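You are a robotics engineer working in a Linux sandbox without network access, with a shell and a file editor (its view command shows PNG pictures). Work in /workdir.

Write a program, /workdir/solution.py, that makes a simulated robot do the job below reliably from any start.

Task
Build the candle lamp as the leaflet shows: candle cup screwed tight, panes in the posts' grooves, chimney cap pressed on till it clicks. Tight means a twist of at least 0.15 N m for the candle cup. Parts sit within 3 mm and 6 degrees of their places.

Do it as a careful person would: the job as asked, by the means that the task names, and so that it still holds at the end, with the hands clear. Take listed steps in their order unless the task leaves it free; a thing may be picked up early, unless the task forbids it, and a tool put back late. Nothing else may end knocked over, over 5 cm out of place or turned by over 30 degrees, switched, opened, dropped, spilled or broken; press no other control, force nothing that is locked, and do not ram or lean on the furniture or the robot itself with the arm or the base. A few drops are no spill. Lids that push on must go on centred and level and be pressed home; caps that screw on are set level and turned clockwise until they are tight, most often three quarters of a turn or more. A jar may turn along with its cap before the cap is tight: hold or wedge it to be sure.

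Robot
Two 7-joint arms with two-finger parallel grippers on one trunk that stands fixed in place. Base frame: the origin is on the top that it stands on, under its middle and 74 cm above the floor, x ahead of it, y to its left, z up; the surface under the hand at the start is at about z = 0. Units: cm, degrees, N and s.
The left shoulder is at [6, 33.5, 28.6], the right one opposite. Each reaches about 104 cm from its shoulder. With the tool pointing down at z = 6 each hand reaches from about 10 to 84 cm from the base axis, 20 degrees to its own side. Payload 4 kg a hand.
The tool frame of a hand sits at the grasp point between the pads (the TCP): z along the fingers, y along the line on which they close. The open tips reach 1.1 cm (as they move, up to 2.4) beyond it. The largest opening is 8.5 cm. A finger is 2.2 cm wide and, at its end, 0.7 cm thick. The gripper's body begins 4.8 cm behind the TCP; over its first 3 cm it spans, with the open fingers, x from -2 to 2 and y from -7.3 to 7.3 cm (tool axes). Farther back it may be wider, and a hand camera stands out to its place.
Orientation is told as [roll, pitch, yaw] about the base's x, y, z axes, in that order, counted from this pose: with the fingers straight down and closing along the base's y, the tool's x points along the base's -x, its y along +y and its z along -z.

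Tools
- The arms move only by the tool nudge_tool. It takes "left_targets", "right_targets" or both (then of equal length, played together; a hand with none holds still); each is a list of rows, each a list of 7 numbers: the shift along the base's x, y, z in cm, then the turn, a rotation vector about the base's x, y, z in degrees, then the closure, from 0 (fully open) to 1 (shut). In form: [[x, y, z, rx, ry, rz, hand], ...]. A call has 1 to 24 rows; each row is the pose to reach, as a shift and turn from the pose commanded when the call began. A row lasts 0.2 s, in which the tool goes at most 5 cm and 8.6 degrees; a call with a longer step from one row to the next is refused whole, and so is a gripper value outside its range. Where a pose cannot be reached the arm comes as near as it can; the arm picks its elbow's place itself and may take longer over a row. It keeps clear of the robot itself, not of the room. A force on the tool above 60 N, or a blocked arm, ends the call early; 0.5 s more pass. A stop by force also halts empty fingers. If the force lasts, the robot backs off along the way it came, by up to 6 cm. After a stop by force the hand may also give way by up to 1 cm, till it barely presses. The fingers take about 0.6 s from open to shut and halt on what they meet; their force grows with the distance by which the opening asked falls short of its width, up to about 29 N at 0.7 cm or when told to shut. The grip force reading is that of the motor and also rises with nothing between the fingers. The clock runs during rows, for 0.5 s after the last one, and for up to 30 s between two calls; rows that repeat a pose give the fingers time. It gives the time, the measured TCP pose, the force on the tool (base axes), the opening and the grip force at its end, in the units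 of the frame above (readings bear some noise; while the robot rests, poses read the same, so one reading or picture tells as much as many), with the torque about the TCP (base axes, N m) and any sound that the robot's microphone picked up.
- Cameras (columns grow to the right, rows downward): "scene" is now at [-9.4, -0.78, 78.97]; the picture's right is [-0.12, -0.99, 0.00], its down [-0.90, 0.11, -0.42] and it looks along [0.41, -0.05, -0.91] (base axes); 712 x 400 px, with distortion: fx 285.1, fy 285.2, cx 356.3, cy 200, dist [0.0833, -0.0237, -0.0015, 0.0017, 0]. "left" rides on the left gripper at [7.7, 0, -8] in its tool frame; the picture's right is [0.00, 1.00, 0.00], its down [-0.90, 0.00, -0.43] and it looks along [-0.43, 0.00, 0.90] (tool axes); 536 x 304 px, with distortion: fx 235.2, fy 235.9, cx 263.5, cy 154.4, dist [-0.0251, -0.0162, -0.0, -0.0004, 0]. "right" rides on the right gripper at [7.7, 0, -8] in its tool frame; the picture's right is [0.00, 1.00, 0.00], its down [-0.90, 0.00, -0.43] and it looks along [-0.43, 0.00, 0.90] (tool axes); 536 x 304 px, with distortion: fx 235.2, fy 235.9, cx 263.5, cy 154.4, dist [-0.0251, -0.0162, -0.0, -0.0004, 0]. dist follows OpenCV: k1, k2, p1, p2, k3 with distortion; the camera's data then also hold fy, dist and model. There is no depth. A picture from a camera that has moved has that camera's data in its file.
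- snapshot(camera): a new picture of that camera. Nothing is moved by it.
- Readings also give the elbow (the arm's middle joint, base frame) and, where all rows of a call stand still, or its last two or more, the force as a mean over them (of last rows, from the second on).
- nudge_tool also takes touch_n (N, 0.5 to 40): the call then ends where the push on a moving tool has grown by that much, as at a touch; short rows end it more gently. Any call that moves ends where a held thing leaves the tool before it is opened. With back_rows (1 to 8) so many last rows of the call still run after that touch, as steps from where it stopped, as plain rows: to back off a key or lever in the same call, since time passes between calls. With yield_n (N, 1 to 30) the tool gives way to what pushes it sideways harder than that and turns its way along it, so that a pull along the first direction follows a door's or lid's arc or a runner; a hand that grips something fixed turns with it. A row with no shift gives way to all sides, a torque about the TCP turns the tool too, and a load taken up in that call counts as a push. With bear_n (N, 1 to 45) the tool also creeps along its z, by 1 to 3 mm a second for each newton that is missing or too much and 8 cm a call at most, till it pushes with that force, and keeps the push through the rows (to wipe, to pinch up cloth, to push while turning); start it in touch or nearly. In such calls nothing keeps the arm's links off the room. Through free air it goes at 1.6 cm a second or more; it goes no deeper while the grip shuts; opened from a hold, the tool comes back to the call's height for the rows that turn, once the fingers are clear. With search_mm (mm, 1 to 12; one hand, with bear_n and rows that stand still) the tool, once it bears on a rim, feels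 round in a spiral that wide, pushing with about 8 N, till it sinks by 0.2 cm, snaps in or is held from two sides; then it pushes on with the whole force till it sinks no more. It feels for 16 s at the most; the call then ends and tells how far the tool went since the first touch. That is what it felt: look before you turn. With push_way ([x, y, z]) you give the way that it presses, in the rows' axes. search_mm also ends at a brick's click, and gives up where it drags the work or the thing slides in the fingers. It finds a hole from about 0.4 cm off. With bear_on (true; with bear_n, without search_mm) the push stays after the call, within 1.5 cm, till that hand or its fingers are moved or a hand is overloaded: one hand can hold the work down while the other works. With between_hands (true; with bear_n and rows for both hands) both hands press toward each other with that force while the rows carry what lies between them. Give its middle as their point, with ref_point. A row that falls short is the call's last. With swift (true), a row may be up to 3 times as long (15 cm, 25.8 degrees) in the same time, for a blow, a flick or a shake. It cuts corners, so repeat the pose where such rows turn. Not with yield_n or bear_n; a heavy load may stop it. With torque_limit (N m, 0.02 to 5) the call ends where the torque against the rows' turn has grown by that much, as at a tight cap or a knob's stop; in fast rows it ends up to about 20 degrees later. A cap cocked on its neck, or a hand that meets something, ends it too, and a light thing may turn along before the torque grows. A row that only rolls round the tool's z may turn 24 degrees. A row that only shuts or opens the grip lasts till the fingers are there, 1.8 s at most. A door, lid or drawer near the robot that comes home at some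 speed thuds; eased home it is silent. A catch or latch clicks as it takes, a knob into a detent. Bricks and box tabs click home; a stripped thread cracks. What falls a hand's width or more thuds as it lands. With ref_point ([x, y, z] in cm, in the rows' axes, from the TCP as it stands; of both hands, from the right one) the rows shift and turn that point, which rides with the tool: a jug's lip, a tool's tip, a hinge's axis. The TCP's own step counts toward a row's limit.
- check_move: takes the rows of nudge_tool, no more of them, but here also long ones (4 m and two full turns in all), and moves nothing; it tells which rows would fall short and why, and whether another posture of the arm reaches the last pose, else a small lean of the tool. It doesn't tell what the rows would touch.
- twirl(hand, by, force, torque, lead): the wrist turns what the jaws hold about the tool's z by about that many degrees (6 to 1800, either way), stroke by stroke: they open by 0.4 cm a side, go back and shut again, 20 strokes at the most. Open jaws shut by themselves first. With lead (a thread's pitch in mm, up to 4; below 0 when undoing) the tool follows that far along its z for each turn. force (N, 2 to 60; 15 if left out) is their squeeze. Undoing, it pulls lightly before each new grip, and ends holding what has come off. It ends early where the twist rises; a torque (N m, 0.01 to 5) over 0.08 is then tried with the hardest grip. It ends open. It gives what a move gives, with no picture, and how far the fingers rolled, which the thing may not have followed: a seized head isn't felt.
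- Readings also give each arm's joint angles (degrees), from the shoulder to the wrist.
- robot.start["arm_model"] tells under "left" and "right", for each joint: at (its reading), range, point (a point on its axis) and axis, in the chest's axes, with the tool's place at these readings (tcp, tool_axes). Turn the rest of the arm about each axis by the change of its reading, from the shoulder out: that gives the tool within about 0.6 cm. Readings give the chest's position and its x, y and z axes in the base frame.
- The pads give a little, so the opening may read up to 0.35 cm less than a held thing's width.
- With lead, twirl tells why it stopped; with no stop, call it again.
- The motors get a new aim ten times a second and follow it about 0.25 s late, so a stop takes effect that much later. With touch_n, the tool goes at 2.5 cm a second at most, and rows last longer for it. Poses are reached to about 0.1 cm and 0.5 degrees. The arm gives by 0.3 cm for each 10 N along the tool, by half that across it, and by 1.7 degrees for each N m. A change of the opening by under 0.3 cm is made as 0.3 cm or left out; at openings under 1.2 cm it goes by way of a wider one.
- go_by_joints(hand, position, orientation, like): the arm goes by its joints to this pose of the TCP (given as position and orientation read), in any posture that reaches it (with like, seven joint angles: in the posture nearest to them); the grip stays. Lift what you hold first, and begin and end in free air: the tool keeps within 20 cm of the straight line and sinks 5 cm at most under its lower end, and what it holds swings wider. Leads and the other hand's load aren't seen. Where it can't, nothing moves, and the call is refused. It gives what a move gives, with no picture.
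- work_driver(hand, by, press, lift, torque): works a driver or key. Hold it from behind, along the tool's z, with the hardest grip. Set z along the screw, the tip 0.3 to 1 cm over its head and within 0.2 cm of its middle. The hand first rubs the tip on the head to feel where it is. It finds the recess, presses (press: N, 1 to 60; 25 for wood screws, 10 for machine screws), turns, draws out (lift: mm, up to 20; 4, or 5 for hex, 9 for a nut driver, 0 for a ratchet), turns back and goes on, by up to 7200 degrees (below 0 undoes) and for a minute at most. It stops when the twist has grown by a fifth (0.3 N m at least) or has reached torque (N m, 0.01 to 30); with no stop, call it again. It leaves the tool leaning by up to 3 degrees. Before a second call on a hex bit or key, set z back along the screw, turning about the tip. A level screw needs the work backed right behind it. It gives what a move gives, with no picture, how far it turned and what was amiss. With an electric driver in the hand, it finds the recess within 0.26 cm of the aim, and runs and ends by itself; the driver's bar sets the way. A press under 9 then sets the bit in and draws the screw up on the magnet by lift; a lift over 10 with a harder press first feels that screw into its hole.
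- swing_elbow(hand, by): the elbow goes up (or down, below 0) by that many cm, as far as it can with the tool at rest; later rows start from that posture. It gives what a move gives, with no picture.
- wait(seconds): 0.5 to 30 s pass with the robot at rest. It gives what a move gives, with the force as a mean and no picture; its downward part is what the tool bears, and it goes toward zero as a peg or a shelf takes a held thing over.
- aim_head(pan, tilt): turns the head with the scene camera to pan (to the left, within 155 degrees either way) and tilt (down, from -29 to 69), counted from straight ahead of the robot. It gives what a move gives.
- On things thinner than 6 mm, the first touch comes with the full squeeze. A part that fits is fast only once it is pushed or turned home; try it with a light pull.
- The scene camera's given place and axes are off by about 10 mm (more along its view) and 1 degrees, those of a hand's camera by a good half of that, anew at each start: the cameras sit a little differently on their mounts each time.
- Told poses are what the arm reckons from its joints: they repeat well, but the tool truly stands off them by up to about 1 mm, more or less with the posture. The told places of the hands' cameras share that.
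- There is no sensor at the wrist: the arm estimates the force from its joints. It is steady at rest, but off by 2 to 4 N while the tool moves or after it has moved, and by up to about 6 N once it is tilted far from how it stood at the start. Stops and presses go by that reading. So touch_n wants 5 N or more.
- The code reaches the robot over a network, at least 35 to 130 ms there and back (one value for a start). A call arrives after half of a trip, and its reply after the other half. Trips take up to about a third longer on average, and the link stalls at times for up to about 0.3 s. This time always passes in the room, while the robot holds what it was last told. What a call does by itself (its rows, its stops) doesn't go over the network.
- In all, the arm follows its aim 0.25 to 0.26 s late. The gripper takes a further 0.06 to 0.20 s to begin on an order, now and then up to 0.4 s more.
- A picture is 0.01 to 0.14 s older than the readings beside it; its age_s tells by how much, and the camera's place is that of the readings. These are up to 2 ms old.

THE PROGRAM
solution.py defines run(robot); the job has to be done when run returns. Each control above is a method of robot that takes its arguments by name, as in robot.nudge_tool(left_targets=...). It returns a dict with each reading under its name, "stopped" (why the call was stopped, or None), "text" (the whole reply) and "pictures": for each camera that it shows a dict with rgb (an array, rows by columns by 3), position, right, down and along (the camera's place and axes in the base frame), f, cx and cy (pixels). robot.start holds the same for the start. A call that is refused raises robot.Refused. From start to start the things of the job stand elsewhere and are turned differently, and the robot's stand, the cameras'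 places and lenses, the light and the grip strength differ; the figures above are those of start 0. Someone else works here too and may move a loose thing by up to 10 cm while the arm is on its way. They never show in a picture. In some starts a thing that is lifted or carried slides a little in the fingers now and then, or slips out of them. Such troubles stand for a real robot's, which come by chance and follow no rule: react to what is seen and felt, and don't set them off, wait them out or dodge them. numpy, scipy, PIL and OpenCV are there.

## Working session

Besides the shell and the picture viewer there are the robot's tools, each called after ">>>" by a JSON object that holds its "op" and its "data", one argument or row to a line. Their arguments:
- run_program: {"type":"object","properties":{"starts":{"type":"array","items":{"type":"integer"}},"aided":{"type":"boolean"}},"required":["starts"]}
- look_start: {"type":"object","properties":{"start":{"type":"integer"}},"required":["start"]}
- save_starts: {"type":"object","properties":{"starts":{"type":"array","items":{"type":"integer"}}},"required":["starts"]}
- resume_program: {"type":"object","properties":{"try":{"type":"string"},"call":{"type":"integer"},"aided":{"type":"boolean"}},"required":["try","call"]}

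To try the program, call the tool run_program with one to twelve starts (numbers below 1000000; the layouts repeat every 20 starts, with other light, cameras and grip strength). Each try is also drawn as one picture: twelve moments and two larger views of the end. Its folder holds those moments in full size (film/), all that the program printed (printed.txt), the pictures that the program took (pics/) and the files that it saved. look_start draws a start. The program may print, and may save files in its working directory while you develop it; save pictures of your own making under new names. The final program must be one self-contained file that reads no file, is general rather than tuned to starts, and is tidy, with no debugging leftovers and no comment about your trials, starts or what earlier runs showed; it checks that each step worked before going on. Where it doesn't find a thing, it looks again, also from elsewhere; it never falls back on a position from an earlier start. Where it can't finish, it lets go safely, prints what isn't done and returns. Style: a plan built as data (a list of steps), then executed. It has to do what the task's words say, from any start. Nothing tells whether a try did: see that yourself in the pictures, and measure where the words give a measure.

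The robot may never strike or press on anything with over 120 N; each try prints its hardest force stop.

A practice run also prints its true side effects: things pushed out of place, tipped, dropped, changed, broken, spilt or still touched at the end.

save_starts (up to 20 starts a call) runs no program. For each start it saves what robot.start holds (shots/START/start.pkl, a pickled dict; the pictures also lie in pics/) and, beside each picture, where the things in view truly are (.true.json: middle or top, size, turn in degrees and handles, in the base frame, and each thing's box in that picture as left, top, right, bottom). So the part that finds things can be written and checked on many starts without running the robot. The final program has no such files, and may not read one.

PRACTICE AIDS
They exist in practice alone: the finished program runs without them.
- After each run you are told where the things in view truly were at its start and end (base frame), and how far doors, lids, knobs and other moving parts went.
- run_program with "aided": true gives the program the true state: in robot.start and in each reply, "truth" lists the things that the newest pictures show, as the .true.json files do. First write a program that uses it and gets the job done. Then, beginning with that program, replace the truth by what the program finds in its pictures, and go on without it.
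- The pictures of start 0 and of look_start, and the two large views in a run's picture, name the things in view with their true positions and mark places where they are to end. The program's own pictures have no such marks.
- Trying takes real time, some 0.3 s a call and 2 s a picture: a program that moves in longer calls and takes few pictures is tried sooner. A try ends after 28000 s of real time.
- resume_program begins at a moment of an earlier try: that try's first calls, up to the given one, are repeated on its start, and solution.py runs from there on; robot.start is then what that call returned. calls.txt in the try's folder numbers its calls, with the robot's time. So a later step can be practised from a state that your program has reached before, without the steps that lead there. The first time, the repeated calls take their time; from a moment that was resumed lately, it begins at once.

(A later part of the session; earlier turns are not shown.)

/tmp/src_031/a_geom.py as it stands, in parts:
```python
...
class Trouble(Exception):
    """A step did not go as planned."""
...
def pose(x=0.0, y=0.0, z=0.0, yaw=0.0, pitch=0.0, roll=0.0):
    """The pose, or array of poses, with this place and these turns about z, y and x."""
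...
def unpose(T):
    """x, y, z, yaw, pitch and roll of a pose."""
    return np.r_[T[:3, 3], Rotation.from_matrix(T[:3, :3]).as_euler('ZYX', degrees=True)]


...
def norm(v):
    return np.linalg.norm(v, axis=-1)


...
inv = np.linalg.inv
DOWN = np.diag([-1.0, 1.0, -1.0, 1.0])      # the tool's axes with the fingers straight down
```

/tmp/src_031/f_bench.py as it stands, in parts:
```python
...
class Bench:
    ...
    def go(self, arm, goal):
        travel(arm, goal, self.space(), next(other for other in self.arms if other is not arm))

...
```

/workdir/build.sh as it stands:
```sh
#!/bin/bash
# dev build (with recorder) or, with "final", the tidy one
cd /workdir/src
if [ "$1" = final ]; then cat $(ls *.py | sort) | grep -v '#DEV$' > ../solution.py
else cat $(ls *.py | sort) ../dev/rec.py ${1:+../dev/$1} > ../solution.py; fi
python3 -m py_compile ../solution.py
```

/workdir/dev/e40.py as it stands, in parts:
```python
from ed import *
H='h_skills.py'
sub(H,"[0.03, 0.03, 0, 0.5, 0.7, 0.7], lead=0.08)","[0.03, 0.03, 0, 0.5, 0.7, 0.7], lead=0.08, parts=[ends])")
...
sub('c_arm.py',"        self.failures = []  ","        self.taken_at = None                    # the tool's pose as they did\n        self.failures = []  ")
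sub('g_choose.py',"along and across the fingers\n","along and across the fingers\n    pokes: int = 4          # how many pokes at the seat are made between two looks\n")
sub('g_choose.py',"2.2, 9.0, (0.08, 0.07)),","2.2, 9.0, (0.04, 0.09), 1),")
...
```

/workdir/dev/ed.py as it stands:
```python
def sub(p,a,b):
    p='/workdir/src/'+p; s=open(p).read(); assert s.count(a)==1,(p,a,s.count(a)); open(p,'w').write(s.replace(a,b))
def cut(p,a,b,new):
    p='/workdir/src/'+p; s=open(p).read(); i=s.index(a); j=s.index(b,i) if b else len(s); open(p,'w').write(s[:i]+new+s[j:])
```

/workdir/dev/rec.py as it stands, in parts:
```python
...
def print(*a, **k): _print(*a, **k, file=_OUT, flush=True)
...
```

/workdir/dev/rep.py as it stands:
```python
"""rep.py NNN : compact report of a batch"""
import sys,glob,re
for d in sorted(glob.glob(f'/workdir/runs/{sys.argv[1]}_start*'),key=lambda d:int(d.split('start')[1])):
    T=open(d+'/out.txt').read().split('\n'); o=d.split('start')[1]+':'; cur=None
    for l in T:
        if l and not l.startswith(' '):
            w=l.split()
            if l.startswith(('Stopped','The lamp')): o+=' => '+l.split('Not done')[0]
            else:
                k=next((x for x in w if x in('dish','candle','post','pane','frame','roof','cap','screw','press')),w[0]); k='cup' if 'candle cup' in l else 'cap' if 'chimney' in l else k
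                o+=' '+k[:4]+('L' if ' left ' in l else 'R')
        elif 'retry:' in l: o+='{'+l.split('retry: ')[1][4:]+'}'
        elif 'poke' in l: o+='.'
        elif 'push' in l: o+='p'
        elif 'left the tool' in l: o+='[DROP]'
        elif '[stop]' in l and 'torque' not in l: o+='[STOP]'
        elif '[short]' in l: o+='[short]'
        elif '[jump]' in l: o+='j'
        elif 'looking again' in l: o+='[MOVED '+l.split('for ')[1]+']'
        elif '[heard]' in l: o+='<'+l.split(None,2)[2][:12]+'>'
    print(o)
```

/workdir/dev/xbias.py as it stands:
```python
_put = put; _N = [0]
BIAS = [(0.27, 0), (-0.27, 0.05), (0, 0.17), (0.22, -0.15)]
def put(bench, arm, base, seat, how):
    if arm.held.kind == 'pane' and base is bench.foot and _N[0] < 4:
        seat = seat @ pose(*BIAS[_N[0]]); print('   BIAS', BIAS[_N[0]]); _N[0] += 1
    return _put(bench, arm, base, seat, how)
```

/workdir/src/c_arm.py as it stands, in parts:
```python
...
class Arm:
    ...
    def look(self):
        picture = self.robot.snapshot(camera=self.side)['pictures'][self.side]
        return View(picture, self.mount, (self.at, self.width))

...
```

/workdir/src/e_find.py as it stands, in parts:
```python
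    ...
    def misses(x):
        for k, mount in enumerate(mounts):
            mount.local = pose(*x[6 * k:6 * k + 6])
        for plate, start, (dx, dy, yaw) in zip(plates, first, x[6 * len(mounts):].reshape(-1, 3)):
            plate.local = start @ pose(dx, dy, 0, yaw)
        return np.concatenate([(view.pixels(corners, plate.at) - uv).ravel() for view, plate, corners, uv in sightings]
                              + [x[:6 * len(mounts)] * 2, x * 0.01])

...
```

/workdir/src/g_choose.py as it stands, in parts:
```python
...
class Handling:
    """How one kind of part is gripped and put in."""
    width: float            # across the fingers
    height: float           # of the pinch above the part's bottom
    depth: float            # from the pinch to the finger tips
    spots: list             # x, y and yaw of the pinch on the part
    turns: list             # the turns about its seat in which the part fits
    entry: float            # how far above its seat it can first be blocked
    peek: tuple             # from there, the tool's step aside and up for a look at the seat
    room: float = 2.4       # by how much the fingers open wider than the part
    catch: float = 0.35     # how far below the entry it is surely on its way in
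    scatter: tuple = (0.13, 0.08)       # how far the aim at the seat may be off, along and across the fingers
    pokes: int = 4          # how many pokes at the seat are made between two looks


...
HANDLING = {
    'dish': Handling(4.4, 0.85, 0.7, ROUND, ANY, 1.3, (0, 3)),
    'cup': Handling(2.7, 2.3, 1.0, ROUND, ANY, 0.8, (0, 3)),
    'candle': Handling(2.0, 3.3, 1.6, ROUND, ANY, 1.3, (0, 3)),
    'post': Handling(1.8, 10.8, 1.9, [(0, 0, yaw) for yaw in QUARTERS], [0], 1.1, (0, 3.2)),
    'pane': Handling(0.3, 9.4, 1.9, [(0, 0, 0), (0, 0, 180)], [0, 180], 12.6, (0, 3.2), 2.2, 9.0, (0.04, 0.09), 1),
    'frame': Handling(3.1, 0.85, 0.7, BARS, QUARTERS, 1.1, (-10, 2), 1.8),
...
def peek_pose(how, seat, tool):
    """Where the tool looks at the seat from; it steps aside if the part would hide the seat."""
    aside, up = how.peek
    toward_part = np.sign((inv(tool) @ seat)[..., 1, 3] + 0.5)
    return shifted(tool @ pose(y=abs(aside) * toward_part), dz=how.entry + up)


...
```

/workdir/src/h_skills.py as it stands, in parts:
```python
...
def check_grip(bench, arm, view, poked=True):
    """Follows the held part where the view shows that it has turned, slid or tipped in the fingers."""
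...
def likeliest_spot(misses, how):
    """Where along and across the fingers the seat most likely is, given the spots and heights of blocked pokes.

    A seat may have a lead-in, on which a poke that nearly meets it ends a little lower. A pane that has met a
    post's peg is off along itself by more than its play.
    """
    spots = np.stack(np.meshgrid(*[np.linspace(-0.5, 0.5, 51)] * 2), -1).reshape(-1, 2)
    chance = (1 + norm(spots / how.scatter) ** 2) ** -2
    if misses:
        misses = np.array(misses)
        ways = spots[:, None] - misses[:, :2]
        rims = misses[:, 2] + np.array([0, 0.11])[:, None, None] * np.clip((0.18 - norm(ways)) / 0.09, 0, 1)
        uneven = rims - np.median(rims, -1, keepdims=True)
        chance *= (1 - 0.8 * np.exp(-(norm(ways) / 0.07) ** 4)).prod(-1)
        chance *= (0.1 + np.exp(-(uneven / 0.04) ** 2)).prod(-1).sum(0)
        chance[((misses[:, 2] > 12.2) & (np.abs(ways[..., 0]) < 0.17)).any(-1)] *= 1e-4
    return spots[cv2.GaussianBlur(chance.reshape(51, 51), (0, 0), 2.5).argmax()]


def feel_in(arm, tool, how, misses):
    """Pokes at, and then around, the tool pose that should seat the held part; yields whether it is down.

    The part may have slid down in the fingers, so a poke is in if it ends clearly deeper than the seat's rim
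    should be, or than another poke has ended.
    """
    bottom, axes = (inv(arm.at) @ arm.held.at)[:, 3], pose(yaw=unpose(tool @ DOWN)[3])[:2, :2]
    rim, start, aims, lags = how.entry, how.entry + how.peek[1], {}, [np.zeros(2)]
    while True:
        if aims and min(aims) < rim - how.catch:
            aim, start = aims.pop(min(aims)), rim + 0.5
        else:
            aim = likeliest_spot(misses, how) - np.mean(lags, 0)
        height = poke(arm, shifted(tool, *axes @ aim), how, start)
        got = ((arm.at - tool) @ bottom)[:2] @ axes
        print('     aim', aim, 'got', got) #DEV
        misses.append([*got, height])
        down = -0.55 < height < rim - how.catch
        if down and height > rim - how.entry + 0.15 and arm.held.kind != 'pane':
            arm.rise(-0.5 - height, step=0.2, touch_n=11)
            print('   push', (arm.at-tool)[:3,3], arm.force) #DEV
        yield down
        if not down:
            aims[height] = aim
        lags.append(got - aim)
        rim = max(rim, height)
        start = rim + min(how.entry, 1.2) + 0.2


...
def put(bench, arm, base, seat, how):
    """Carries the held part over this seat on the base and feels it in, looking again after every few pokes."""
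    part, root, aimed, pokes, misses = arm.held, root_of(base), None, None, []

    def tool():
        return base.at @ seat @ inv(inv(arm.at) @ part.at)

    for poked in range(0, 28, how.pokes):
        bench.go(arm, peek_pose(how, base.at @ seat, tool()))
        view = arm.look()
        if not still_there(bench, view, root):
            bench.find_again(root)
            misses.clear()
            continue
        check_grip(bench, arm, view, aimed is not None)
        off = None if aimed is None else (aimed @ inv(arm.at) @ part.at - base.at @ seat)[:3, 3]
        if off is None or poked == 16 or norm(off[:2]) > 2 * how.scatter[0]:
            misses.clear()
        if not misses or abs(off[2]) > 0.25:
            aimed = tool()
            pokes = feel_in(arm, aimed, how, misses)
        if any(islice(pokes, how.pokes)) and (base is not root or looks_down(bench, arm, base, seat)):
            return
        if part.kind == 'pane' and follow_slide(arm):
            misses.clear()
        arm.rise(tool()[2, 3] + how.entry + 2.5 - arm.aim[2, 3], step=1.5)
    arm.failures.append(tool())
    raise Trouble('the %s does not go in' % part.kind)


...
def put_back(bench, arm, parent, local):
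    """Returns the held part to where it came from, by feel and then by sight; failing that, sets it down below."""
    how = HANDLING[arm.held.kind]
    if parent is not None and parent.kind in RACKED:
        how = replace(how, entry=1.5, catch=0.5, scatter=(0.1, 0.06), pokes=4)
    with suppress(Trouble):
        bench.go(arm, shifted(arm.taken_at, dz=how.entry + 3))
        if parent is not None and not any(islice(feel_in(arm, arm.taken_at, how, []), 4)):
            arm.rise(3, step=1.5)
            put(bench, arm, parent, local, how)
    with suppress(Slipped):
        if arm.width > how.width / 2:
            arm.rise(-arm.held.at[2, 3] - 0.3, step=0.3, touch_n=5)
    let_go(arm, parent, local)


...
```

>>> {"op": "run_program", "data": {
  "starts": [70,71,76,42],
  "aided": true
}}

```text
start 70: the program ran to its end; ended at 801 s after 406 calls; force stops 0; side effects: none; picture: runs/032_start70/film.png
truly, at the start (base frame, cm): lamp foot middle [29.9, -36.9, 1.7], turned -97.0 degrees; drip dish middle [40.8, -30.2, 0.5], turned -91.0 degrees; lamp candle middle [54.5, -11.6, 2.5], turned -148.0 degrees; grooved post middle [13.4, -26.6, 8.2], turned 93.0 degrees; grooved post middle [18.1, -22.4, 8.2], turned -177.0 degrees; grooved post middle [23.4, -26.1, 8.2], turned 93.0 degrees; grooved post middle [28.1, -21.8, 8.2], turned 93.0 degrees; amber pane middle [23.9, -51.3, 6.9], turned -90.0 degrees; amber pane middle [29.1, -51.3, 6.9], turned -90.0 degrees; amber pane middle [33.9, -51.3, 6.9], turned -90.0 degrees; amber pane middle [38.9, -51.3, 6.9], turned -90.0 degrees; lamp top frame middle [10.9, -50.2, 0.6], turned 163.0 degrees; lamp roof middle [38.5, -12.2, 3.3], turned -92.0 degrees; candle cup middle [43.6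, -37.2, 1.5], turned -148.0 degrees; chimney cap middle [25.1, -62.9, 1.1], turned -153.0 degrees; fondue fork middle [26.6, 0.8, 9.3], turned -90.0 degrees
truly, at the end (base frame, cm): lamp foot middle [30.0, -37.0, 1.7], turned -100.0 degrees; drip dish middle [30.0, -37.0, 2.4], turned -141.0 degrees; lamp candle middle [30.0, -37.0, 6.3], turned 82.0 degrees; grooved post middle [25.3, -40.3, 7.8], turned -10.0 degrees; grooved post middle [26.7, -32.2, 7.8], turned -101.0 degrees; grooved post middle [34.8, -33.6, 7.8], turned 170.0 degrees; grooved post middle [33.4, -41.8, 7.8], turned 80.0 degrees; amber pane middle [25.9, -36.3, 7.7], turned 80.0 degrees; amber pane middle [30.8, -33.0, 7.7], turned -10.0 degrees; amber pane middle [29.4, -41.0, 7.7], turned 171.0 degrees; lamp top frame middle [30.1, -37.0, 14.1], turned 170.0 degrees; lamp roof middle [30.0, -37.0, 17.2], turned -100.0 degrees; candle cup middle [30.0, -37.0, 3.7], turned -174.0 degrees; chimney cap middle [30.0, -37.0, 20.6], turned -164.0 degrees; pane holder middle [31.5, -51.3, 1.4], turned -90.0 degrees; post holder middle [20.7, -24.2, 1.2], turned -87.0 degrees

start 71: the program ran to its end; ended at 937 s after 467 calls; force stops 0; side effects: none; picture: runs/032_start71/film.png
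truly, at the start (base frame, cm): lamp foot middle [36.1, -38.9, 1.7], turned -8.0 degrees; drip dish middle [23.4, -39.4, 0.5], turned 61.0 degrees; lamp candle middle [27.0, -65.4, 2.5], turned 54.0 degrees; grooved post middle [25.5, -28.2, 8.2], turned 88.0 degrees; grooved post middle [30.6, -24.3, 8.2], turned 178.0 degrees; grooved post middle [35.5, -28.5, 8.2], turned 88.0 degrees; grooved post middle [40.6, -24.7, 8.2], turned 88.0 degrees; amber pane middle [24.4, -51.5, 6.9], turned -90.0 degrees; amber pane middle [29.6, -51.5, 6.9], turned -90.0 degrees; amber pane middle [34.4, -51.6, 6.9], turned -90.0 degrees; amber pane middle [39.4, -51.6, 6.9], turned -90.0 degrees; lamp top frame middle [10.0, -62.0, 0.6], turned -138.0 degrees; lamp roof middle [37.9, -14.1, 3.3], turned -89.0 degrees; candle cup middle [13.5, -24.1, 1.5], turned -22.0 degrees; chimney cap middle [15.0, -36.5, 1.1], turned -141.0 degrees; pane holder middle [32.0, -51.5, 1.4], turned -90.0 degrees
truly, at the end (base frame, cm): lamp foot middle [36.1, -38.6, 1.7], turned -9.0 degrees; drip dish middle [36.1, -38.5, 2.4], turned 51.0 degrees; lamp candle middle [36.1, -38.6, 6.3], turned 65.0 degrees; grooved post middle [40.8, -35.3, 7.8], turned 170.0 degrees; grooved post middle [31.4, -42.0, 7.8], turned -9.0 degrees; grooved post middle [39.5, -43.3, 7.8], turned 81.0 degrees; grooved post middle [32.7, -33.9, 7.8], turned -100.0 degrees; amber pane middle [35.4, -42.7, 7.7], turned 171.0 degrees; amber pane middle [36.7, -34.6, 7.7], turned -9.0 degrees; amber pane middle [40.1, -39.3, 7.7], turned -99.0 degrees; amber pane middle [32.0, -38.0, 7.7], turned 81.0 degrees; lamp top frame middle [36.1, -38.6, 14.1], turned -99.0 degrees; lamp roof middle [36.1, -38.5, 17.2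], turned -100.0 degrees; candle cup middle [36.1, -38.6, 3.7], turned 64.0 degrees; chimney cap middle [36.1, -38.5, 20.6], turned -151.0 degrees; lamp leaflet middle [57.2, -30.4, 13.3], turned -92.0 degrees

start 76: the program ran to its end; ended at 697 s after 349 calls; force stops 0; side effects: none; picture: runs/032_start76/film.png
truly, at the start (base frame, cm): lamp foot middle [29.5, -3.0, 1.7], turned -90.0 degrees; drip dish middle [43.7, -2.7, 0.5], turned -94.0 degrees; lamp candle middle [51.2, 22.1, 2.5], turned 88.0 degrees; grooved post middle [19.4, 6.1, 8.2], turned 90.0 degrees; grooved post middle [24.3, 10.1, 8.2], turned -180.0 degrees; grooved post middle [29.4, 6.1, 8.2], turned 90.0 degrees; grooved post middle [34.3, 10.1, 8.2], turned 90.0 degrees; amber pane middle [29.2, -15.7, 6.9], turned -93.0 degrees; amber pane middle [34.4, -15.9, 6.9], turned -93.0 degrees; amber pane middle [39.2, -16.1, 6.9], turned -93.0 degrees; amber pane middle [44.2, -16.3, 6.9], turned -93.0 degrees; lamp top frame middle [11.7, -13.0, 0.6], turned -139.0 degrees; lamp roof middle [38.5, 22.8, 3.3], turned -92.0 degrees; candle cup middle [42.9, 12.1, 1.5], turned -46.0 degrees; chimney cap middle [27.8, 21.0, 1.1], turned 161.0 degrees; lamp leaflet middle [58.6, -2.7, 13.3], turned -89.0 degrees
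truly, at the end (base frame, cm): lamp foot middle [29.6, -3.2, 1.7], turned -92.0 degrees; lamp candle middle [29.6, -3.1, 6.3], turned 87.0 degrees; grooved post middle [25.4, -7.1, 7.8], turned -3.0 degrees; grooved post middle [33.6, -7.5, 7.8], turned 88.0 degrees; grooved post middle [33.9, 0.8, 7.8], turned 178.0 degrees; grooved post middle [25.7, 1.1, 7.8], turned -92.0 degrees; amber pane middle [29.5, -7.3, 7.7], turned 177.0 degrees; amber pane middle [25.6, -3.0, 7.7], turned -92.0 degrees; lamp top frame middle [29.6, -3.2, 14.1], turned -92.0 degrees; lamp roof middle [29.6, -3.2, 17.2], turned -2.0 degrees; chimney cap middle [29.6, -3.2, 20.7], turned -110.0 degrees; fondue leaflet middle [49.5, 53.0, 13.3], turned -90.0 degrees; fondue fork middle [26.6, 35.8, 9.3], turned -90.0 degrees; post holder middle [26.8, 8.1, 1.2], turned -90.0 degrees; warmer leg middle [21.1, 35.8, 5.6], turned -90.0 degrees; pane holder middle [36.8, -16.0, 1.4], turned -93.0 degrees

start 42: the program ran to its end; ended at 723 s after 356 calls; force stops 0; side effects: none; picture: runs/032_start42/film.png
truly, at the start (base frame, cm): lamp foot middle [32.0, 2.4, 1.7], turned -177.0 degrees; drip dish middle [26.5, 27.6, 0.5], turned 12.0 degrees; lamp candle middle [45.3, 0.3, 2.5], turned -117.0 degrees; grooved post middle [21.0, 12.6, 8.2], turned 90.0 degrees; grooved post middle [26.0, 16.6, 8.2], turned 180.0 degrees; grooved post middle [31.0, 12.6, 8.2], turned 90.0 degrees; grooved post middle [36.0, 16.6, 8.2], turned 90.0 degrees; amber pane middle [29.6, -10.8, 6.9], turned -94.0 degrees; amber pane middle [34.8, -11.1, 6.9], turned -94.0 degrees; amber pane middle [39.5, -11.4, 6.9], turned -94.0 degrees; amber pane middle [44.5, -11.7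, 6.9], turned -94.0 degrees; lamp top frame middle [14.0, -20.1, 0.6], turned 163.0 degrees; lamp roof middle [39.4, 27.4, 3.3], turned -85.0 degrees; candle cup middle [6.3, 9.5, 1.5], turned -135.0 degrees; chimney cap middle [12.7, 0.8, 1.1], turned 23.0 degrees; pane holder middle [37.1, -11.3, 1.4], turned -94.0 degrees
truly, at the end (base frame, cm): lamp foot middle [32.1, 2.1, 1.7], turned 166.0 degrees; grooved post middle [27.1, -0.8, 7.8], turned -16.0 degrees; grooved post middle [29.2, 7.1, 7.8], turned -104.0 degrees; amber pane middle [28.2, 3.2, 7.7], turned -104.0 degrees; lamp roof middle [32.1, 2.1, 17.2], turned 75.0 degrees; chimney cap middle [32.1, 2.1, 20.6], turned -171.0 degrees; fondue fork middle [26.6, 40.8, 9.3], turned -90.0 degrees; fondue fork middle [26.6, 35.2, 9.3], turned -90.0 degrees; warmer leg middle [21.1, 40.8, 5.6], turned -90.0 degrees; warmer leg middle [21.1, 35.2, 5.6], turned -90.0 degrees; post holder middle [28.5, 14.6, 1.2], turned -90.0 degrees; pane holder middle [37.1, -11.2, 1.4], turned -94.0 degrees; fondue leaflet middle [49.5, 58.0, 13.3], turned -90.0 degrees; warmer leg middle [15.6, 38.0, 5.6], turned -90.0 degrees; lamp leaflet middle [59.1, 6.2, 13.3], turned -89.0 degrees; fork holder middle [21.1, 38.0, 1.3], turned -90.0 degrees
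```

```bash
cd /workdir && python3 dev/rep.py 032; for s in 70 71 76 42; do echo == $s; sed -n '/^pane 1/,/^top frame/p' runs/032_start$s/out.txt | grep -v sight | cut -c1-110; done
```

```text
42:j dishR. cupR. screL candL. postL. postL. postL.. postL. paneL. paneL. paneL. paneL.... framL. roofL. capR. presR<snap> => The lamp is built.
70: dishR. cupR. screR candR. postR. postR. postR. postL. paneR..... paneR. paneR. paneR......... framR. roofR. capR... presR<snap> => The lamp is built.
71: dishR. cupL. screR candR. postR.p postR. postR. postR... paneR. paneR. paneR. paneR........................... framR. roofR. capR. presR<snap> => The lamp is built.
76:j dishL[DROP]{dish slipped out} dishL. cupL. screL candL.. postL. postL. postL.. postL. paneL. paneRj. paneL.. paneL. framL. roofR. capR. presR<snap> => The lamp is built.
== 70
pane 1 in the grooves right 1.8 [ 38.74 -51.17  11.13 -89.95   0.     1.03] 387.7
   grip 0.29
   BIAS (0.27, 0)
   in hand pane 0.73 -0.08 [-0.08  0.   -0.  ] 0.4
   poke [ 0.07  0.01 11.48] [ 0.7  0.9 -2.2]
     aim [0. 0.] got [-0.08 -0.08]
   in hand pane 0.74 -0.02 [-0.02  0.01 -0.  ] 0.1
   poke [ 0.07  0.03 11.48] [ 1.4  0.4 -0.9]
     aim [0.04 0.04] got [-0.04 -0.06]
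   in hand pane 0.74 0.0 [0.   0.01 0.  ] 0.0
   poke [-0.01 -0.01  0.03] [0.7 1.4 1.7]
     aim [0.05 0.08] got [0.1  0.04]
   leaning post [-0.05  0.05  0.01  0.64  1.42  5.3 ]
   in hand pane 0.74 0.0 [-0. -0. -0.] 0.0
   poke [-0.   -0.01  1.21] [-1.   0.3  1.7]
     aim [0. 0.] got [ 0.03 -0.04]
   leaning post [-0.03 -0.   -0.   -1.46  0.53  4.48]
   in hand pane 0.74 0.0 [-0. -0.  0.] 0.1
   poke [-0.01 -0.04 -0.  ] [-0.6  0.3  0.8]
     aim [-0.01  0.06] got [0.01 0.03]
   placed 0.76 [-0.03  0.16  0.22  0.    1.26  0.75]
pane 2 in the grooves right 4.5 [ 29.23 -51.23  11.13  89.81   0.     1.41] 491.4
   grip 0.29
   BIAS (-0.27, 0.05)
   in hand pane 0.73 -0.04 [-0.11 -0.02 -0.  ] 0.3
   poke [0.03 0.03 0.01] [1.7 2.8 1.3]
     aim [0. 0.] got [ 0.03 -0.11]
   placed 0.95 [-0.   -0.03  0.    0.   -1.42 -0.  ]
pane 3 in the grooves right 0.0 [ 33.67 -51.2   11.13  89.77   0.    -0.99] 527.5
   grip 0.29
   BIAS (0, 0.17)
   in hand pane 0.74 -0.02 [0.02 0.01 0.  ] 0.2
   poke [-0.01 -0.01  0.01] [0.4 0.7 1.8]
     aim [0. 0.] got [-0.01 -0.04]
   placed 0.58 [ 0.    0.02 -0.04 -0.   -0.   -0.28]
pane 4 in the grooves right 2.8 [ 23.76 -51.32  11.11  90.29 -16.    -0.68] 563.8
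   grip 0.29
   BIAS (0.22, -0.15)
   in hand pane 0.7 -0.16 [ 0.01  0.12 -0.  ] 0.7
   poke [ 0.03  0.   11.48] [-0.2  2.  -2.3]
     aim [0. 0.] got [-0.06 -0.  ]
   in hand pane 0.73 -0.06 [ 0.02  0.06 -0.  ] 0.4
   poke [ 0.02  0.   11.51] [-0.6  1.2  0.1]
     aim [0.05 0.  ] got [-0.01 -0.01]
   in hand pane 0.69 0.0 [ 0.02 -0.    0.  ] 0.0
   poke [ 0.05 -0.02 11.48] [-0.1  0.7 -0.1]
     aim [0.04 0.06] got [0.01 0.06]
   in hand pane 0.73 -0.02 [ 0.    0.02 -0.  ] 0.2
   poke [ 0.05 -0.01 11.51] [0.8 0.8 0.9]
     aim [ 0.06 -0.06] got [ 0.03 -0.06]
   in hand pane 0.7 0.04 [-0.02 -0.04  0.  ] 0.2
   poke [ 0.05 -0.06 11.48] [ 1.8  0.2 -1. ]
     aim [0.03 0.08] got [0.05 0.11]
   in hand pane 0.71 -0.02 [-0.01  0.02 -0.  ] 0.1
   poke [ 0.04  0.02 11.46] [0.6 0.7 1.1]
     aim [0. 0.] got [-0.03 -0.  ]
   in hand pane 0.71 0.0 [ 0. -0.  0.] 0.0
   poke [ 0.04  0.05 11.46] [ 0.8  1.5 -0.7]
     aim [0.04 0.  ] got [-0.02 -0.01]
   in hand pane 0.71 0.02 [-0.   -0.02  0.  ] 0.1
   poke [ 0.05 -0.08 11.4 ] [ 1.3  1.5 -0.8]
     aim [0.05 0.06] got [0.1  0.09]
   in hand pane 0.71 0.0 [ 0. -0.  0.] 0.0
   poke [0.05 0.03 0.02] [2.3 3.6 4.5]
     aim [0.01 0.1 ] got [-0.1   0.12]
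   placed 0.89 [ 0.    0.   -0.07  0.   -0.36  0.04]
top frame on the posts right 2.2 [ 14.83 -51.29   2.71  73.2  -16.    -0.  ] 686.3
== 71
pane 1 in the grooves right 1.2 [ 24.38 -51.41  11.13 -90.43   0.     0.8 ] 414.2
   grip 0.28
   BIAS (0.27, 0)
   in hand pane 0.56 -0.04 [-0.04  0.03  0.  ] 0.2
   poke [-0.08  0.02  0.02] [-1.7  0.2  1.9]
     aim [0. 0.] got [ 0.09 -0.03]
   placed 0.85 [-0.    0.   -0.04  0.    0.07 -0.09]
pane 2 in the grooves right 4.4 [ 34.33 -51.47  11.13  89.92   0.    -1.05] 451.4
   grip 0.28
   BIAS (-0.27, 0.05)
   in hand pane 0.7 -0.04 [-0.01 -0.04  0.  ] 0.2
   poke [-0.04  0.1   0.01] [-0.2  1.9  3.8]
     aim [0. 0.] got [0.07 0.06]
   placed 0.74 [-0.    0.01 -0.05  0.    0.77 -0.17]
pane 3 in the grooves right 0.0 [ 29.72 -51.36  11.13  90.03   0.     1.26] 488.4
   grip 0.28
   BIAS (0, 0.17)
   in hand pane 0.68 -0.12 [0.12 0.07 0.  ] 0.6
   poke [-0.12  0.06  0.02] [-1.9 -1.5  2.6]
     aim [0. 0.] got [ 0.09 -0.05]
   placed 0.69 [-0.    0.01 -0.08  0.    0.32 -0.17]
pane 4 in the grooves right 0.0 [ 39.31 -51.43  11.13  89.63   0.    -1.17] 525.4
   grip 0.28
   BIAS (0.22, -0.15)
   in hand pane 0.84 -0.2 [0.05 0.12 0.  ] 0.7
   poke [-0.02 -0.01 11.54] [ 0.2 -0.4  1.6]
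     aim [0. 0.] got [-0.01 -0.03]
   in hand pane 0.8 -0.06 [-0.01  0.06  0.  ] 0.3
   poke [ 0.    0.02 11.54] [-1.4 -1.6  0.1]
     aim [0.01 0.05] got [-0.04  0.04]
   in hand pane 0.8 -0.02 [0.   0.02 0.  ] 0.1
   poke [-0.03  0.02 11.53] [-0.2  0.4  1.2]
     aim [0.04 0.05] got [0.   0.01]
   in hand pane 0.75 0.0 [ 0.02 -0.    0.  ] 0.1
   poke [-0.04  0.01 11.54] [-3.2 -1.3  0.2]
     aim [0. 0.] got [-0.04  0.01]
   in hand pane 0.75 -0.04 [0.02 0.04 0.  ] 0.2
   poke [ 0.04  0.01 11.52] [-2.  -0.4 -0.8]
     aim [ 0.04 -0.02] got [-0.02  0.03]
   in hand pane 0.79 -0.06 [-0.03  0.06  0.  ] 0.4
   poke [-0.02  0.01 11.51] [-0.2 -1.7  1. ]
     aim [ 0.05 -0.08] got [ 0.01 -0.08]
   in hand pane 0.8 -0.02 [-0.01  0.02 -0.  ] 0.1
   poke [-0.02  0.01 11.49] [-0.2 -2.2  0. ]
     aim [ 0.05 -0.01] got [ 0.01 -0.02]
   in hand pane 0.77 0.02 [ 0.03 -0.03  0.  ] 0.2
   poke [-0.03  0.03 11.52] [-4.1 -0.5  0.3]
     aim [0.05 0.09] got [-0.    0.07]
   in hand pane 0.87 0.0 [ 0.01 -0.    0.  ] 0.1
   poke [-0.02  0.04 11.49] [-0.4 -0.3  0.2]
     aim [ 0.04 -0.12] got [-0.03 -0.12]
   in hand pane 0.87 0.0 [-0.03  0.   -0.  ] 0.0
   poke [-0.06  0.04 11.48] [-0.5 -1.  -0.3]
     aim [0. 0.] got [-0.08 -0.05]
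   in hand pane 0.77 -0.02 [-0.01  0.02  0.  ] 0.1
   poke [-0.03  0.06 11.48] [ 0.5  0.4 -1.2]
     aim [0.04 0.02] got [-0.07  0.  ]
   in hand pane 0.78 -0.02 [0.01 0.02 0.  ] 0.1
   poke [-0.07  0.04 11.48] [-1.  -1.  -0.5]
     aim [0.08 0.02] got [ 0.   -0.04]
   in hand pane 0.85 0.0 [-0.01  0.   -0.  ] 0.0
   poke [-0.04  0.02 11.47] [ 0.4 -2.7 -0.4]
     aim [0.06 0.07] got [0.01 0.06]
   in hand pane 0.79 -0.04 [-0.    0.04  0.  ] 0.2
   poke [-0.03  0.04 11.48] [-0.5 -1.6  0.1]
     aim [0.08 0.01] got [0.01 0.01]
   in hand pane 0.85 0.0 [ 0.04 -0.01  0.  ] 0.0
   poke [-0.03  0.05 11.48] [-0.1 -1.   0.5]
     aim [0. 0.] got [-0.11 -0.06]
   in hand pane 0.87 -0.02 [-0.01  0.02 -0.  ] 0.1
   poke [-0.    0.03 11.5 ] [ 0.5 -1.1 -1.1]
     aim [0.05 0.03] got [-0.04  0.01]
   in hand pane 0.79 0.0 [ 0.01 -0.   -0.  ] 0.1
   poke [-0.    0.05 11.48] [-0.9 -0.4  0. ]
     aim [0. 0.] got [-0.07  0.04]
   in hand pane 0.76 -0.04 [0.01 0.04 0.  ] 0.2
   poke [-0.01  0.04 11.49] [-1.8 -1.7 -0.4]
     aim [ 0.04 -0.04] got [-0.02 -0.06]
   in hand pane 0.84 -0.08 [0.02 0.08 0.  ] 0.5
   poke [-0.    0.09 11.87] [-1.3  0.1 -0.3]
     aim [0. 0.] got [-0.09 -0.  ]
   slide 0.3676276817650663
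   in hand pane 0.84 0.08 [-0.01 -0.08  0.  ] 0.5
   poke [-0.02  0.01 11.56] [-1.4 -0.1  1.1]
     aim [0. 0.] got [-0.05 -0.02]
   in hand pane 0.86 -0.02 [-0.05  0.03 -0.  ] 0.1
   poke [-0.05  0.04 11.57] [-2.2 -1.8  0.8]
     aim [0.03 0.03] got [-0.07 -0.02]
   in hand pane 0.8 0.0 [ 0.06 -0.01  0.  ] 0.0
   poke [-0.04  0.02 11.54] [-0.5 -3.5 -0.6]
     aim [0.07 0.05] got [ 0. -0.]
   in hand pane 0.8 0.0 [ 0. -0.  0.] 0.0
   poke [-0.06  0.06 11.56] [ 0.  -0.7  0.5]
     aim [0.06 0.11] got [-0.04  0.04]
   in hand pane 0.85 0.0 [-0.01  0.   -0.  ] 0.0
   poke [ 0.    0.05 11.53] [-0.9 -0.5 -0.1]
     aim [ 0.08 -0.02] got [-0.01 -0.03]
   in hand pane 0.82 0.04 [-0.02 -0.04 -0.  ] 0.2
   poke [-0.03  0.03 11.51] [-2.4 -1.5 -1.2]
     aim [0.09 0.11] got [0.01 0.08]
   in hand pane 0.83 0.0 [-0.02  0.   -0.  ] 0.0
   poke [-0.03 -0.01 11.55] [-4.   0.7  1. ]
     aim [ 0.09 -0.09] got [ 0.05 -0.12]
   in hand pane 0.84 0.0 [-0.01  0.   -0.  ] 0.0
   poke [-0.02  0.06  0.04] [-2.  -2.7  3.6]
     aim [0.07 0.21] got [-0.07  0.2 ]
   placed 0.91 [ 0.   -0.   -0.06  0.   -0.09  0.1 ]
top frame on the posts right 0.7 [ 12.88 -64.89   2.49  42.26   0.     0.  ] 836.4
== 76
pane 1 in the grooves left 1.7 [ 29.18 -15.65  11.13  87.36   0.    -0.95] 417.0
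   grip 0.27
   BIAS (0.27, 0)
   in hand pane 0.62 0.02 [ 0.02 -0.   -0.  ] 0.1
   poke [-0.02 -0.07  0.03] [-0.2  1.1  3.5]
     aim [0. 0.] got [-0.03 -0.06]
   placed 0.87 [-0.   -0.01 -0.05  0.    0.78  0.07]
pane 2 in the grooves right 1.8 [ 44.18 -16.3   11.13 -92.52   0.     0.92] 454.6
   [jump] 238 right [ 44.05 -16.29  29.02]
   grip 0.27
   BIAS (-0.27, 0.05)
   in hand pane 0.63 -0.04 [ 0.03 -0.04 -0.  ] 0.2
   poke [0.02 0.06 0.02] [1.7 3.5 4.8]
     aim [0. 0.] got [-0.09  0.03]
   placed 0.82 [-0.    0.01  0.07  0.   -0.06 -0.11]
pane 3 in the grooves left 1.9 [ 39.16 -16.09  11.13  87.3    0.    -0.93] 508.1
   grip 0.27
   BIAS (0, 0.17)
   in hand pane 0.66 -0.06 [ 0.06  0.   -0.  ] 0.3
   poke [-0.03 -0.1  11.51] [-0.8 -0.6  1. ]
     aim [0. 0.] got [0.02 0.11]
   in hand pane 0.67 0.0 [-0. -0.  0.] 0.0
   poke [-0.01 -0.   -0.  ] [-1.3  0.   3.1]
     aim [-0.01 -0.07] got [-0.01 -0.08]
   placed 0.82 [ 0.    0.11  0.   -0.    0.93  0.15]
pane 4 in the grooves left 0.0 [ 34.55 -15.84  11.13  87.36   0.     1.2 ] 559.7
   grip 0.27
   BIAS (0.22, -0.15)
   in hand pane 0.7 -0.02 [ 0.04 -0.02  0.  ] 0.1
   poke [ 0.01 -0.1   0.35] [ 0.3 -2.3  1. ]
     aim [0. 0.] got [-0.11  0.02]
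   placed 0.87 [ 0.   -0.02 -0.13  0.   -0.2   0.26]
top frame on the posts left 0.0 [ 14.87 -10.22   2.49 131.3    0.     0.  ] 596.7
== 42
pane 1 in the grooves left 1.1 [ 29.46 -10.67  11.13  86.12   0.    -1.06] 428.2
   grip 0.28
   BIAS (0.27, 0)
   in hand pane 0.56 0.02 [ 0.02 -0.   -0.  ] 0.1
   poke [ 0.04 -0.04 -0.02] [-1.   1.6  5.4]
     aim [0. 0.] got [ 0.09 -0.05]
   placed 0.49 [ 0.    0.04 -0.01  0.   -0.32  0.26]
pane 2 in the grooves left 4.3 [ 39.52 -11.38  11.13  86.24   0.    -0.92] 468.9
   grip 0.28
   BIAS (-0.27, 0.05)
   in hand pane 0.56 -0.28 [-0.04 -0.11 -0.  ] 0.7
   poke [0.09 0.09 0.87] [0.1 2.4 3.4]
     aim [0. 0.] got [ 0.12 -0.12]
   placed 0.91 [-0.   -0.01 -0.03 -0.    0.06  0.15]
pane 3 in the grooves left 0.1 [ 34.94 -11.    11.13  86.32   0.     1.35] 505.9
   grip 0.28
   BIAS (0, 0.17)
   in hand pane 0.61 -0.02 [ 0.02 -0.01 -0.  ] 0.1
   poke [ 0.03 -0.    0.38] [-1.4  1.4  4.2]
     aim [0. 0.] got [-0.03 -0.07]
   placed 0.88 [ 0.    0.01 -0.04  0.   -0.19 -0.14]
pane 4 in the grooves left 0.1 [ 44.54 -11.65  11.13  85.83   0.    -0.95] 542.0
   grip 0.28
   BIAS (0.22, -0.15)
   in hand pane 0.64 -0.08 [-0.05 -0.06  0.  ] 0.5
   poke [ 0.03 -0.04 11.45] [-0.8  0.3  2.1]
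     aim [0. 0.] got [-0.02 -0.1 ]
   in hand pane 0.67 0.0 [-0.02  0.01  0.  ] 0.0
   poke [ 0.01 -0.03 11.45] [0.1 1.2 2.4]
     aim [0.01 0.07] got [-0.    0.01]
   in hand pane 0.68 0.02 [ 0.01  0.02 -0.  ] 0.1
   poke [ 0.04 -0.04 11.44] [-1.2  1.1  1.6]
     aim [0.01 0.05] got [-0.01 -0.05]
   in hand pane 0.67 -0.02 [ 0.   -0.02 -0.  ] 0.1
   poke [-0.01 -0.05 -0.04] [-0.1 -1.   3.2]
     aim [0.01 0.13] got [-0.1   0.06]
   placed 0.9 [ 0.   -0.01 -0.02  0.   -0.17  0.2 ]
top frame on the posts left 0.0 [ 15.21 -16.06   2.49 -16.95   0.     0.  ] 610.6
```

```bash
cd /workdir/dev && cat > e41.py <<'E'
from ed import *
H='h_skills.py'
sub(H,"        chance *= (1 - 0.8 * np.exp(-(norm(ways) / 0.07) ** 4)).prod(-1)\n","        chance *= (1 - 0.85 * np.exp(-norm(ways / how.play) ** 4)).prod(-1)\n")
sub(H,'''    bottom, axes = (inv(arm.at) @ arm.held.at)[:, 3], pose(yaw=unpose(tool @ DOWN)[3])[:2, :2]
    rim, start, aims, lags = how.entry, how.entry + how.peek[1], {}, [np.zeros(2)]
''','''    bottom, axes = (inv(arm.at) @ arm.held.at)[:, 3], pose(yaw=unpose(tool @ DOWN)[3])[:2, :2]
    rim, start, aims, lags = how.entry, how.entry + how.peek[1], {}, [np.zeros(2)]

    def spot(at):
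        return np.r_[((at - tool) @ bottom)[:2] @ axes, (at - tool)[2, 3]]

''')
sub(H,"likeliest_spot(misses, how) - np.mean(lags, 0)","likeliest_spot([spot(at) for at in misses], how) - np.mean(lags, 0)")
sub(H,'''        got = ((arm.at - tool) @ bottom)[:2] @ axes
        print('     aim', aim, 'got', got) #DEV
        misses.append([*got, height])
''','''        print('     aim', aim, 'got', spot(arm.at)[:2]) #DEV
        misses.append(arm.at)
        lags.append(spot(arm.at)[:2] - aim)
''')
sub(H,"        lags.append(got - aim)\n","")
sub(H,'''    The part may have slid down in the fingers, so a poke is in if it ends clearly deeper than the seat's rim
    should be, or than another poke has ended.
''','''    misses gathers the poses in which pokes have ended. The part may have slid down in the fingers, so a poke is in
    if it ends clearly deeper than the seat's rim should be, or than another poke has ended.
''')
sub(H,'''norm(off[:2]) > 2 * how.scatter[0]:
            misses.clear()
        if not misses or abs(off[2]) > 0.25:''','''norm(off[:2]) > 0.25:
            misses.clear()
        if not misses or norm(off[:2]) > 2 * how.scatter[0] or abs(off[2]) > 0.25:''')
sub('g_choose.py',"    pokes: int = 4  ","    play: tuple = (0.07, 0.07)          # how far around it a blocked poke rules the seat out\n    pokes: int = 4  ")
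sub('g_choose.py',"(0.04, 0.09), 1),","(0.04, 0.09), (0.4, 0.08), 1),")
sub(H,"scatter=(0.1, 0.06), pokes=4)","scatter=(0.1, 0.06), play=(0.15, 0.07), pokes=4)")
E
python3 e41.py && cat > ss.py <<'E'
from lib import *
how=HANDLING['pane']; r=np.random.default_rng(0)
for seat in [(0,.1),(0,.15),(0,-.2),(.1,.3),(.25,0),(-.3,.1),(.35,-.2)]:
    N=[]
    for t in range(40):
        m=[]
        for n in range(1,40):
            if n==17: m=[]
            g=likeliest_spot(m,how)+r.normal(size=2)*[.05,.04]; e=g-seat+r.normal(size=2)*.02
            if abs(e[0])>.17: m.append([*g,12.6+r.normal()*.02])
            elif abs(e[1])>.07: m.append([*g,11.5+r.normal()*.02])
            else: break
        N.append(n)
    print(seat,np.percentile(N,[10,50,90,100]))
E
python3 ss.py
```

```text
(0, 0.1) [1. 2. 4. 5.]
(0, 0.15) [ 2.   4.   5.1 10. ]
(0, -0.2) [ 3.  5.  7. 10.]
(0.1, 0.3) [ 6.   8.5 14.1 16. ]
(0.25, 0) [ 1.   8.5 15.1 27. ]
(-0.3, 0.1) [ 2.   4.5 15.1 27. ]
(0.35, -0.2) [ 3.  4. 11. 14.]
```

```bash
cd /workdir/dev && cat > e42.py <<'E'
from ed import *
H='h_skills.py'
cut(H,"        chance *= (1 - 0.85","    return spots[cv2",'''        on_peg = 1 - 0.9999 * (np.abs(ways[..., 0]) < 0.17)
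        chance *= np.where(misses[:, 2] > 12.2, on_peg, 1 - 0.85 * np.exp(-norm(ways / how.play) ** 4)).prod(-1)
        chance *= (0.1 + np.exp(-(uneven / 0.04) ** 2)).prod(-1).sum(0)
''')
E
python3 e42.py && python3 ss.py; cd ..; ./build.sh xbias.py
```

```text
(0, 0.1) [1. 2. 4. 5.]
(0, 0.15) [ 2.   4.   5.1 10. ]
(0, -0.2) [ 3.  5.  7. 10.]
(0.1, 0.3) [ 5.9  8.  13.  22. ]
(0.25, 0) [ 1.   2.   3.1 16. ]
(-0.3, 0.1) [ 2.9  5.  11.  15. ]
(0.35, -0.2) [ 4.   5.  12.1 22. ]
```

```bash
cd /workdir && cat > dev/xbias.py <<'E'
_put = put; _N = [0]; _BACK = {'pane': 1, 'post': 1, 'cap': 1}
BIAS = [(0.38, 0), (-0.35, 0.05), (0, 0.2), (0.22, -0.15)]
def put(bench, arm, base, seat, how):
    kind = arm.held.kind
    if _BACK.get(kind):
        _BACK[kind] -= 1
        bench.go(arm, peek_pose(how, base.at @ seat, base.at @ seat @ inv(inv(arm.at) @ arm.held.at)))
        check_grip(bench, arm, arm.look(), False)
        raise Trouble('the test of putting back')
    if kind == 'pane' and base is bench.foot and _N[0] < 4:
        seat = seat @ pose(*BIAS[_N[0]]); print('   BIAS', BIAS[_N[0]]); _N[0] += 1
    return _put(bench, arm, base, seat, how)
E
./build.sh xbias.py
```

```text
(no output)
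```

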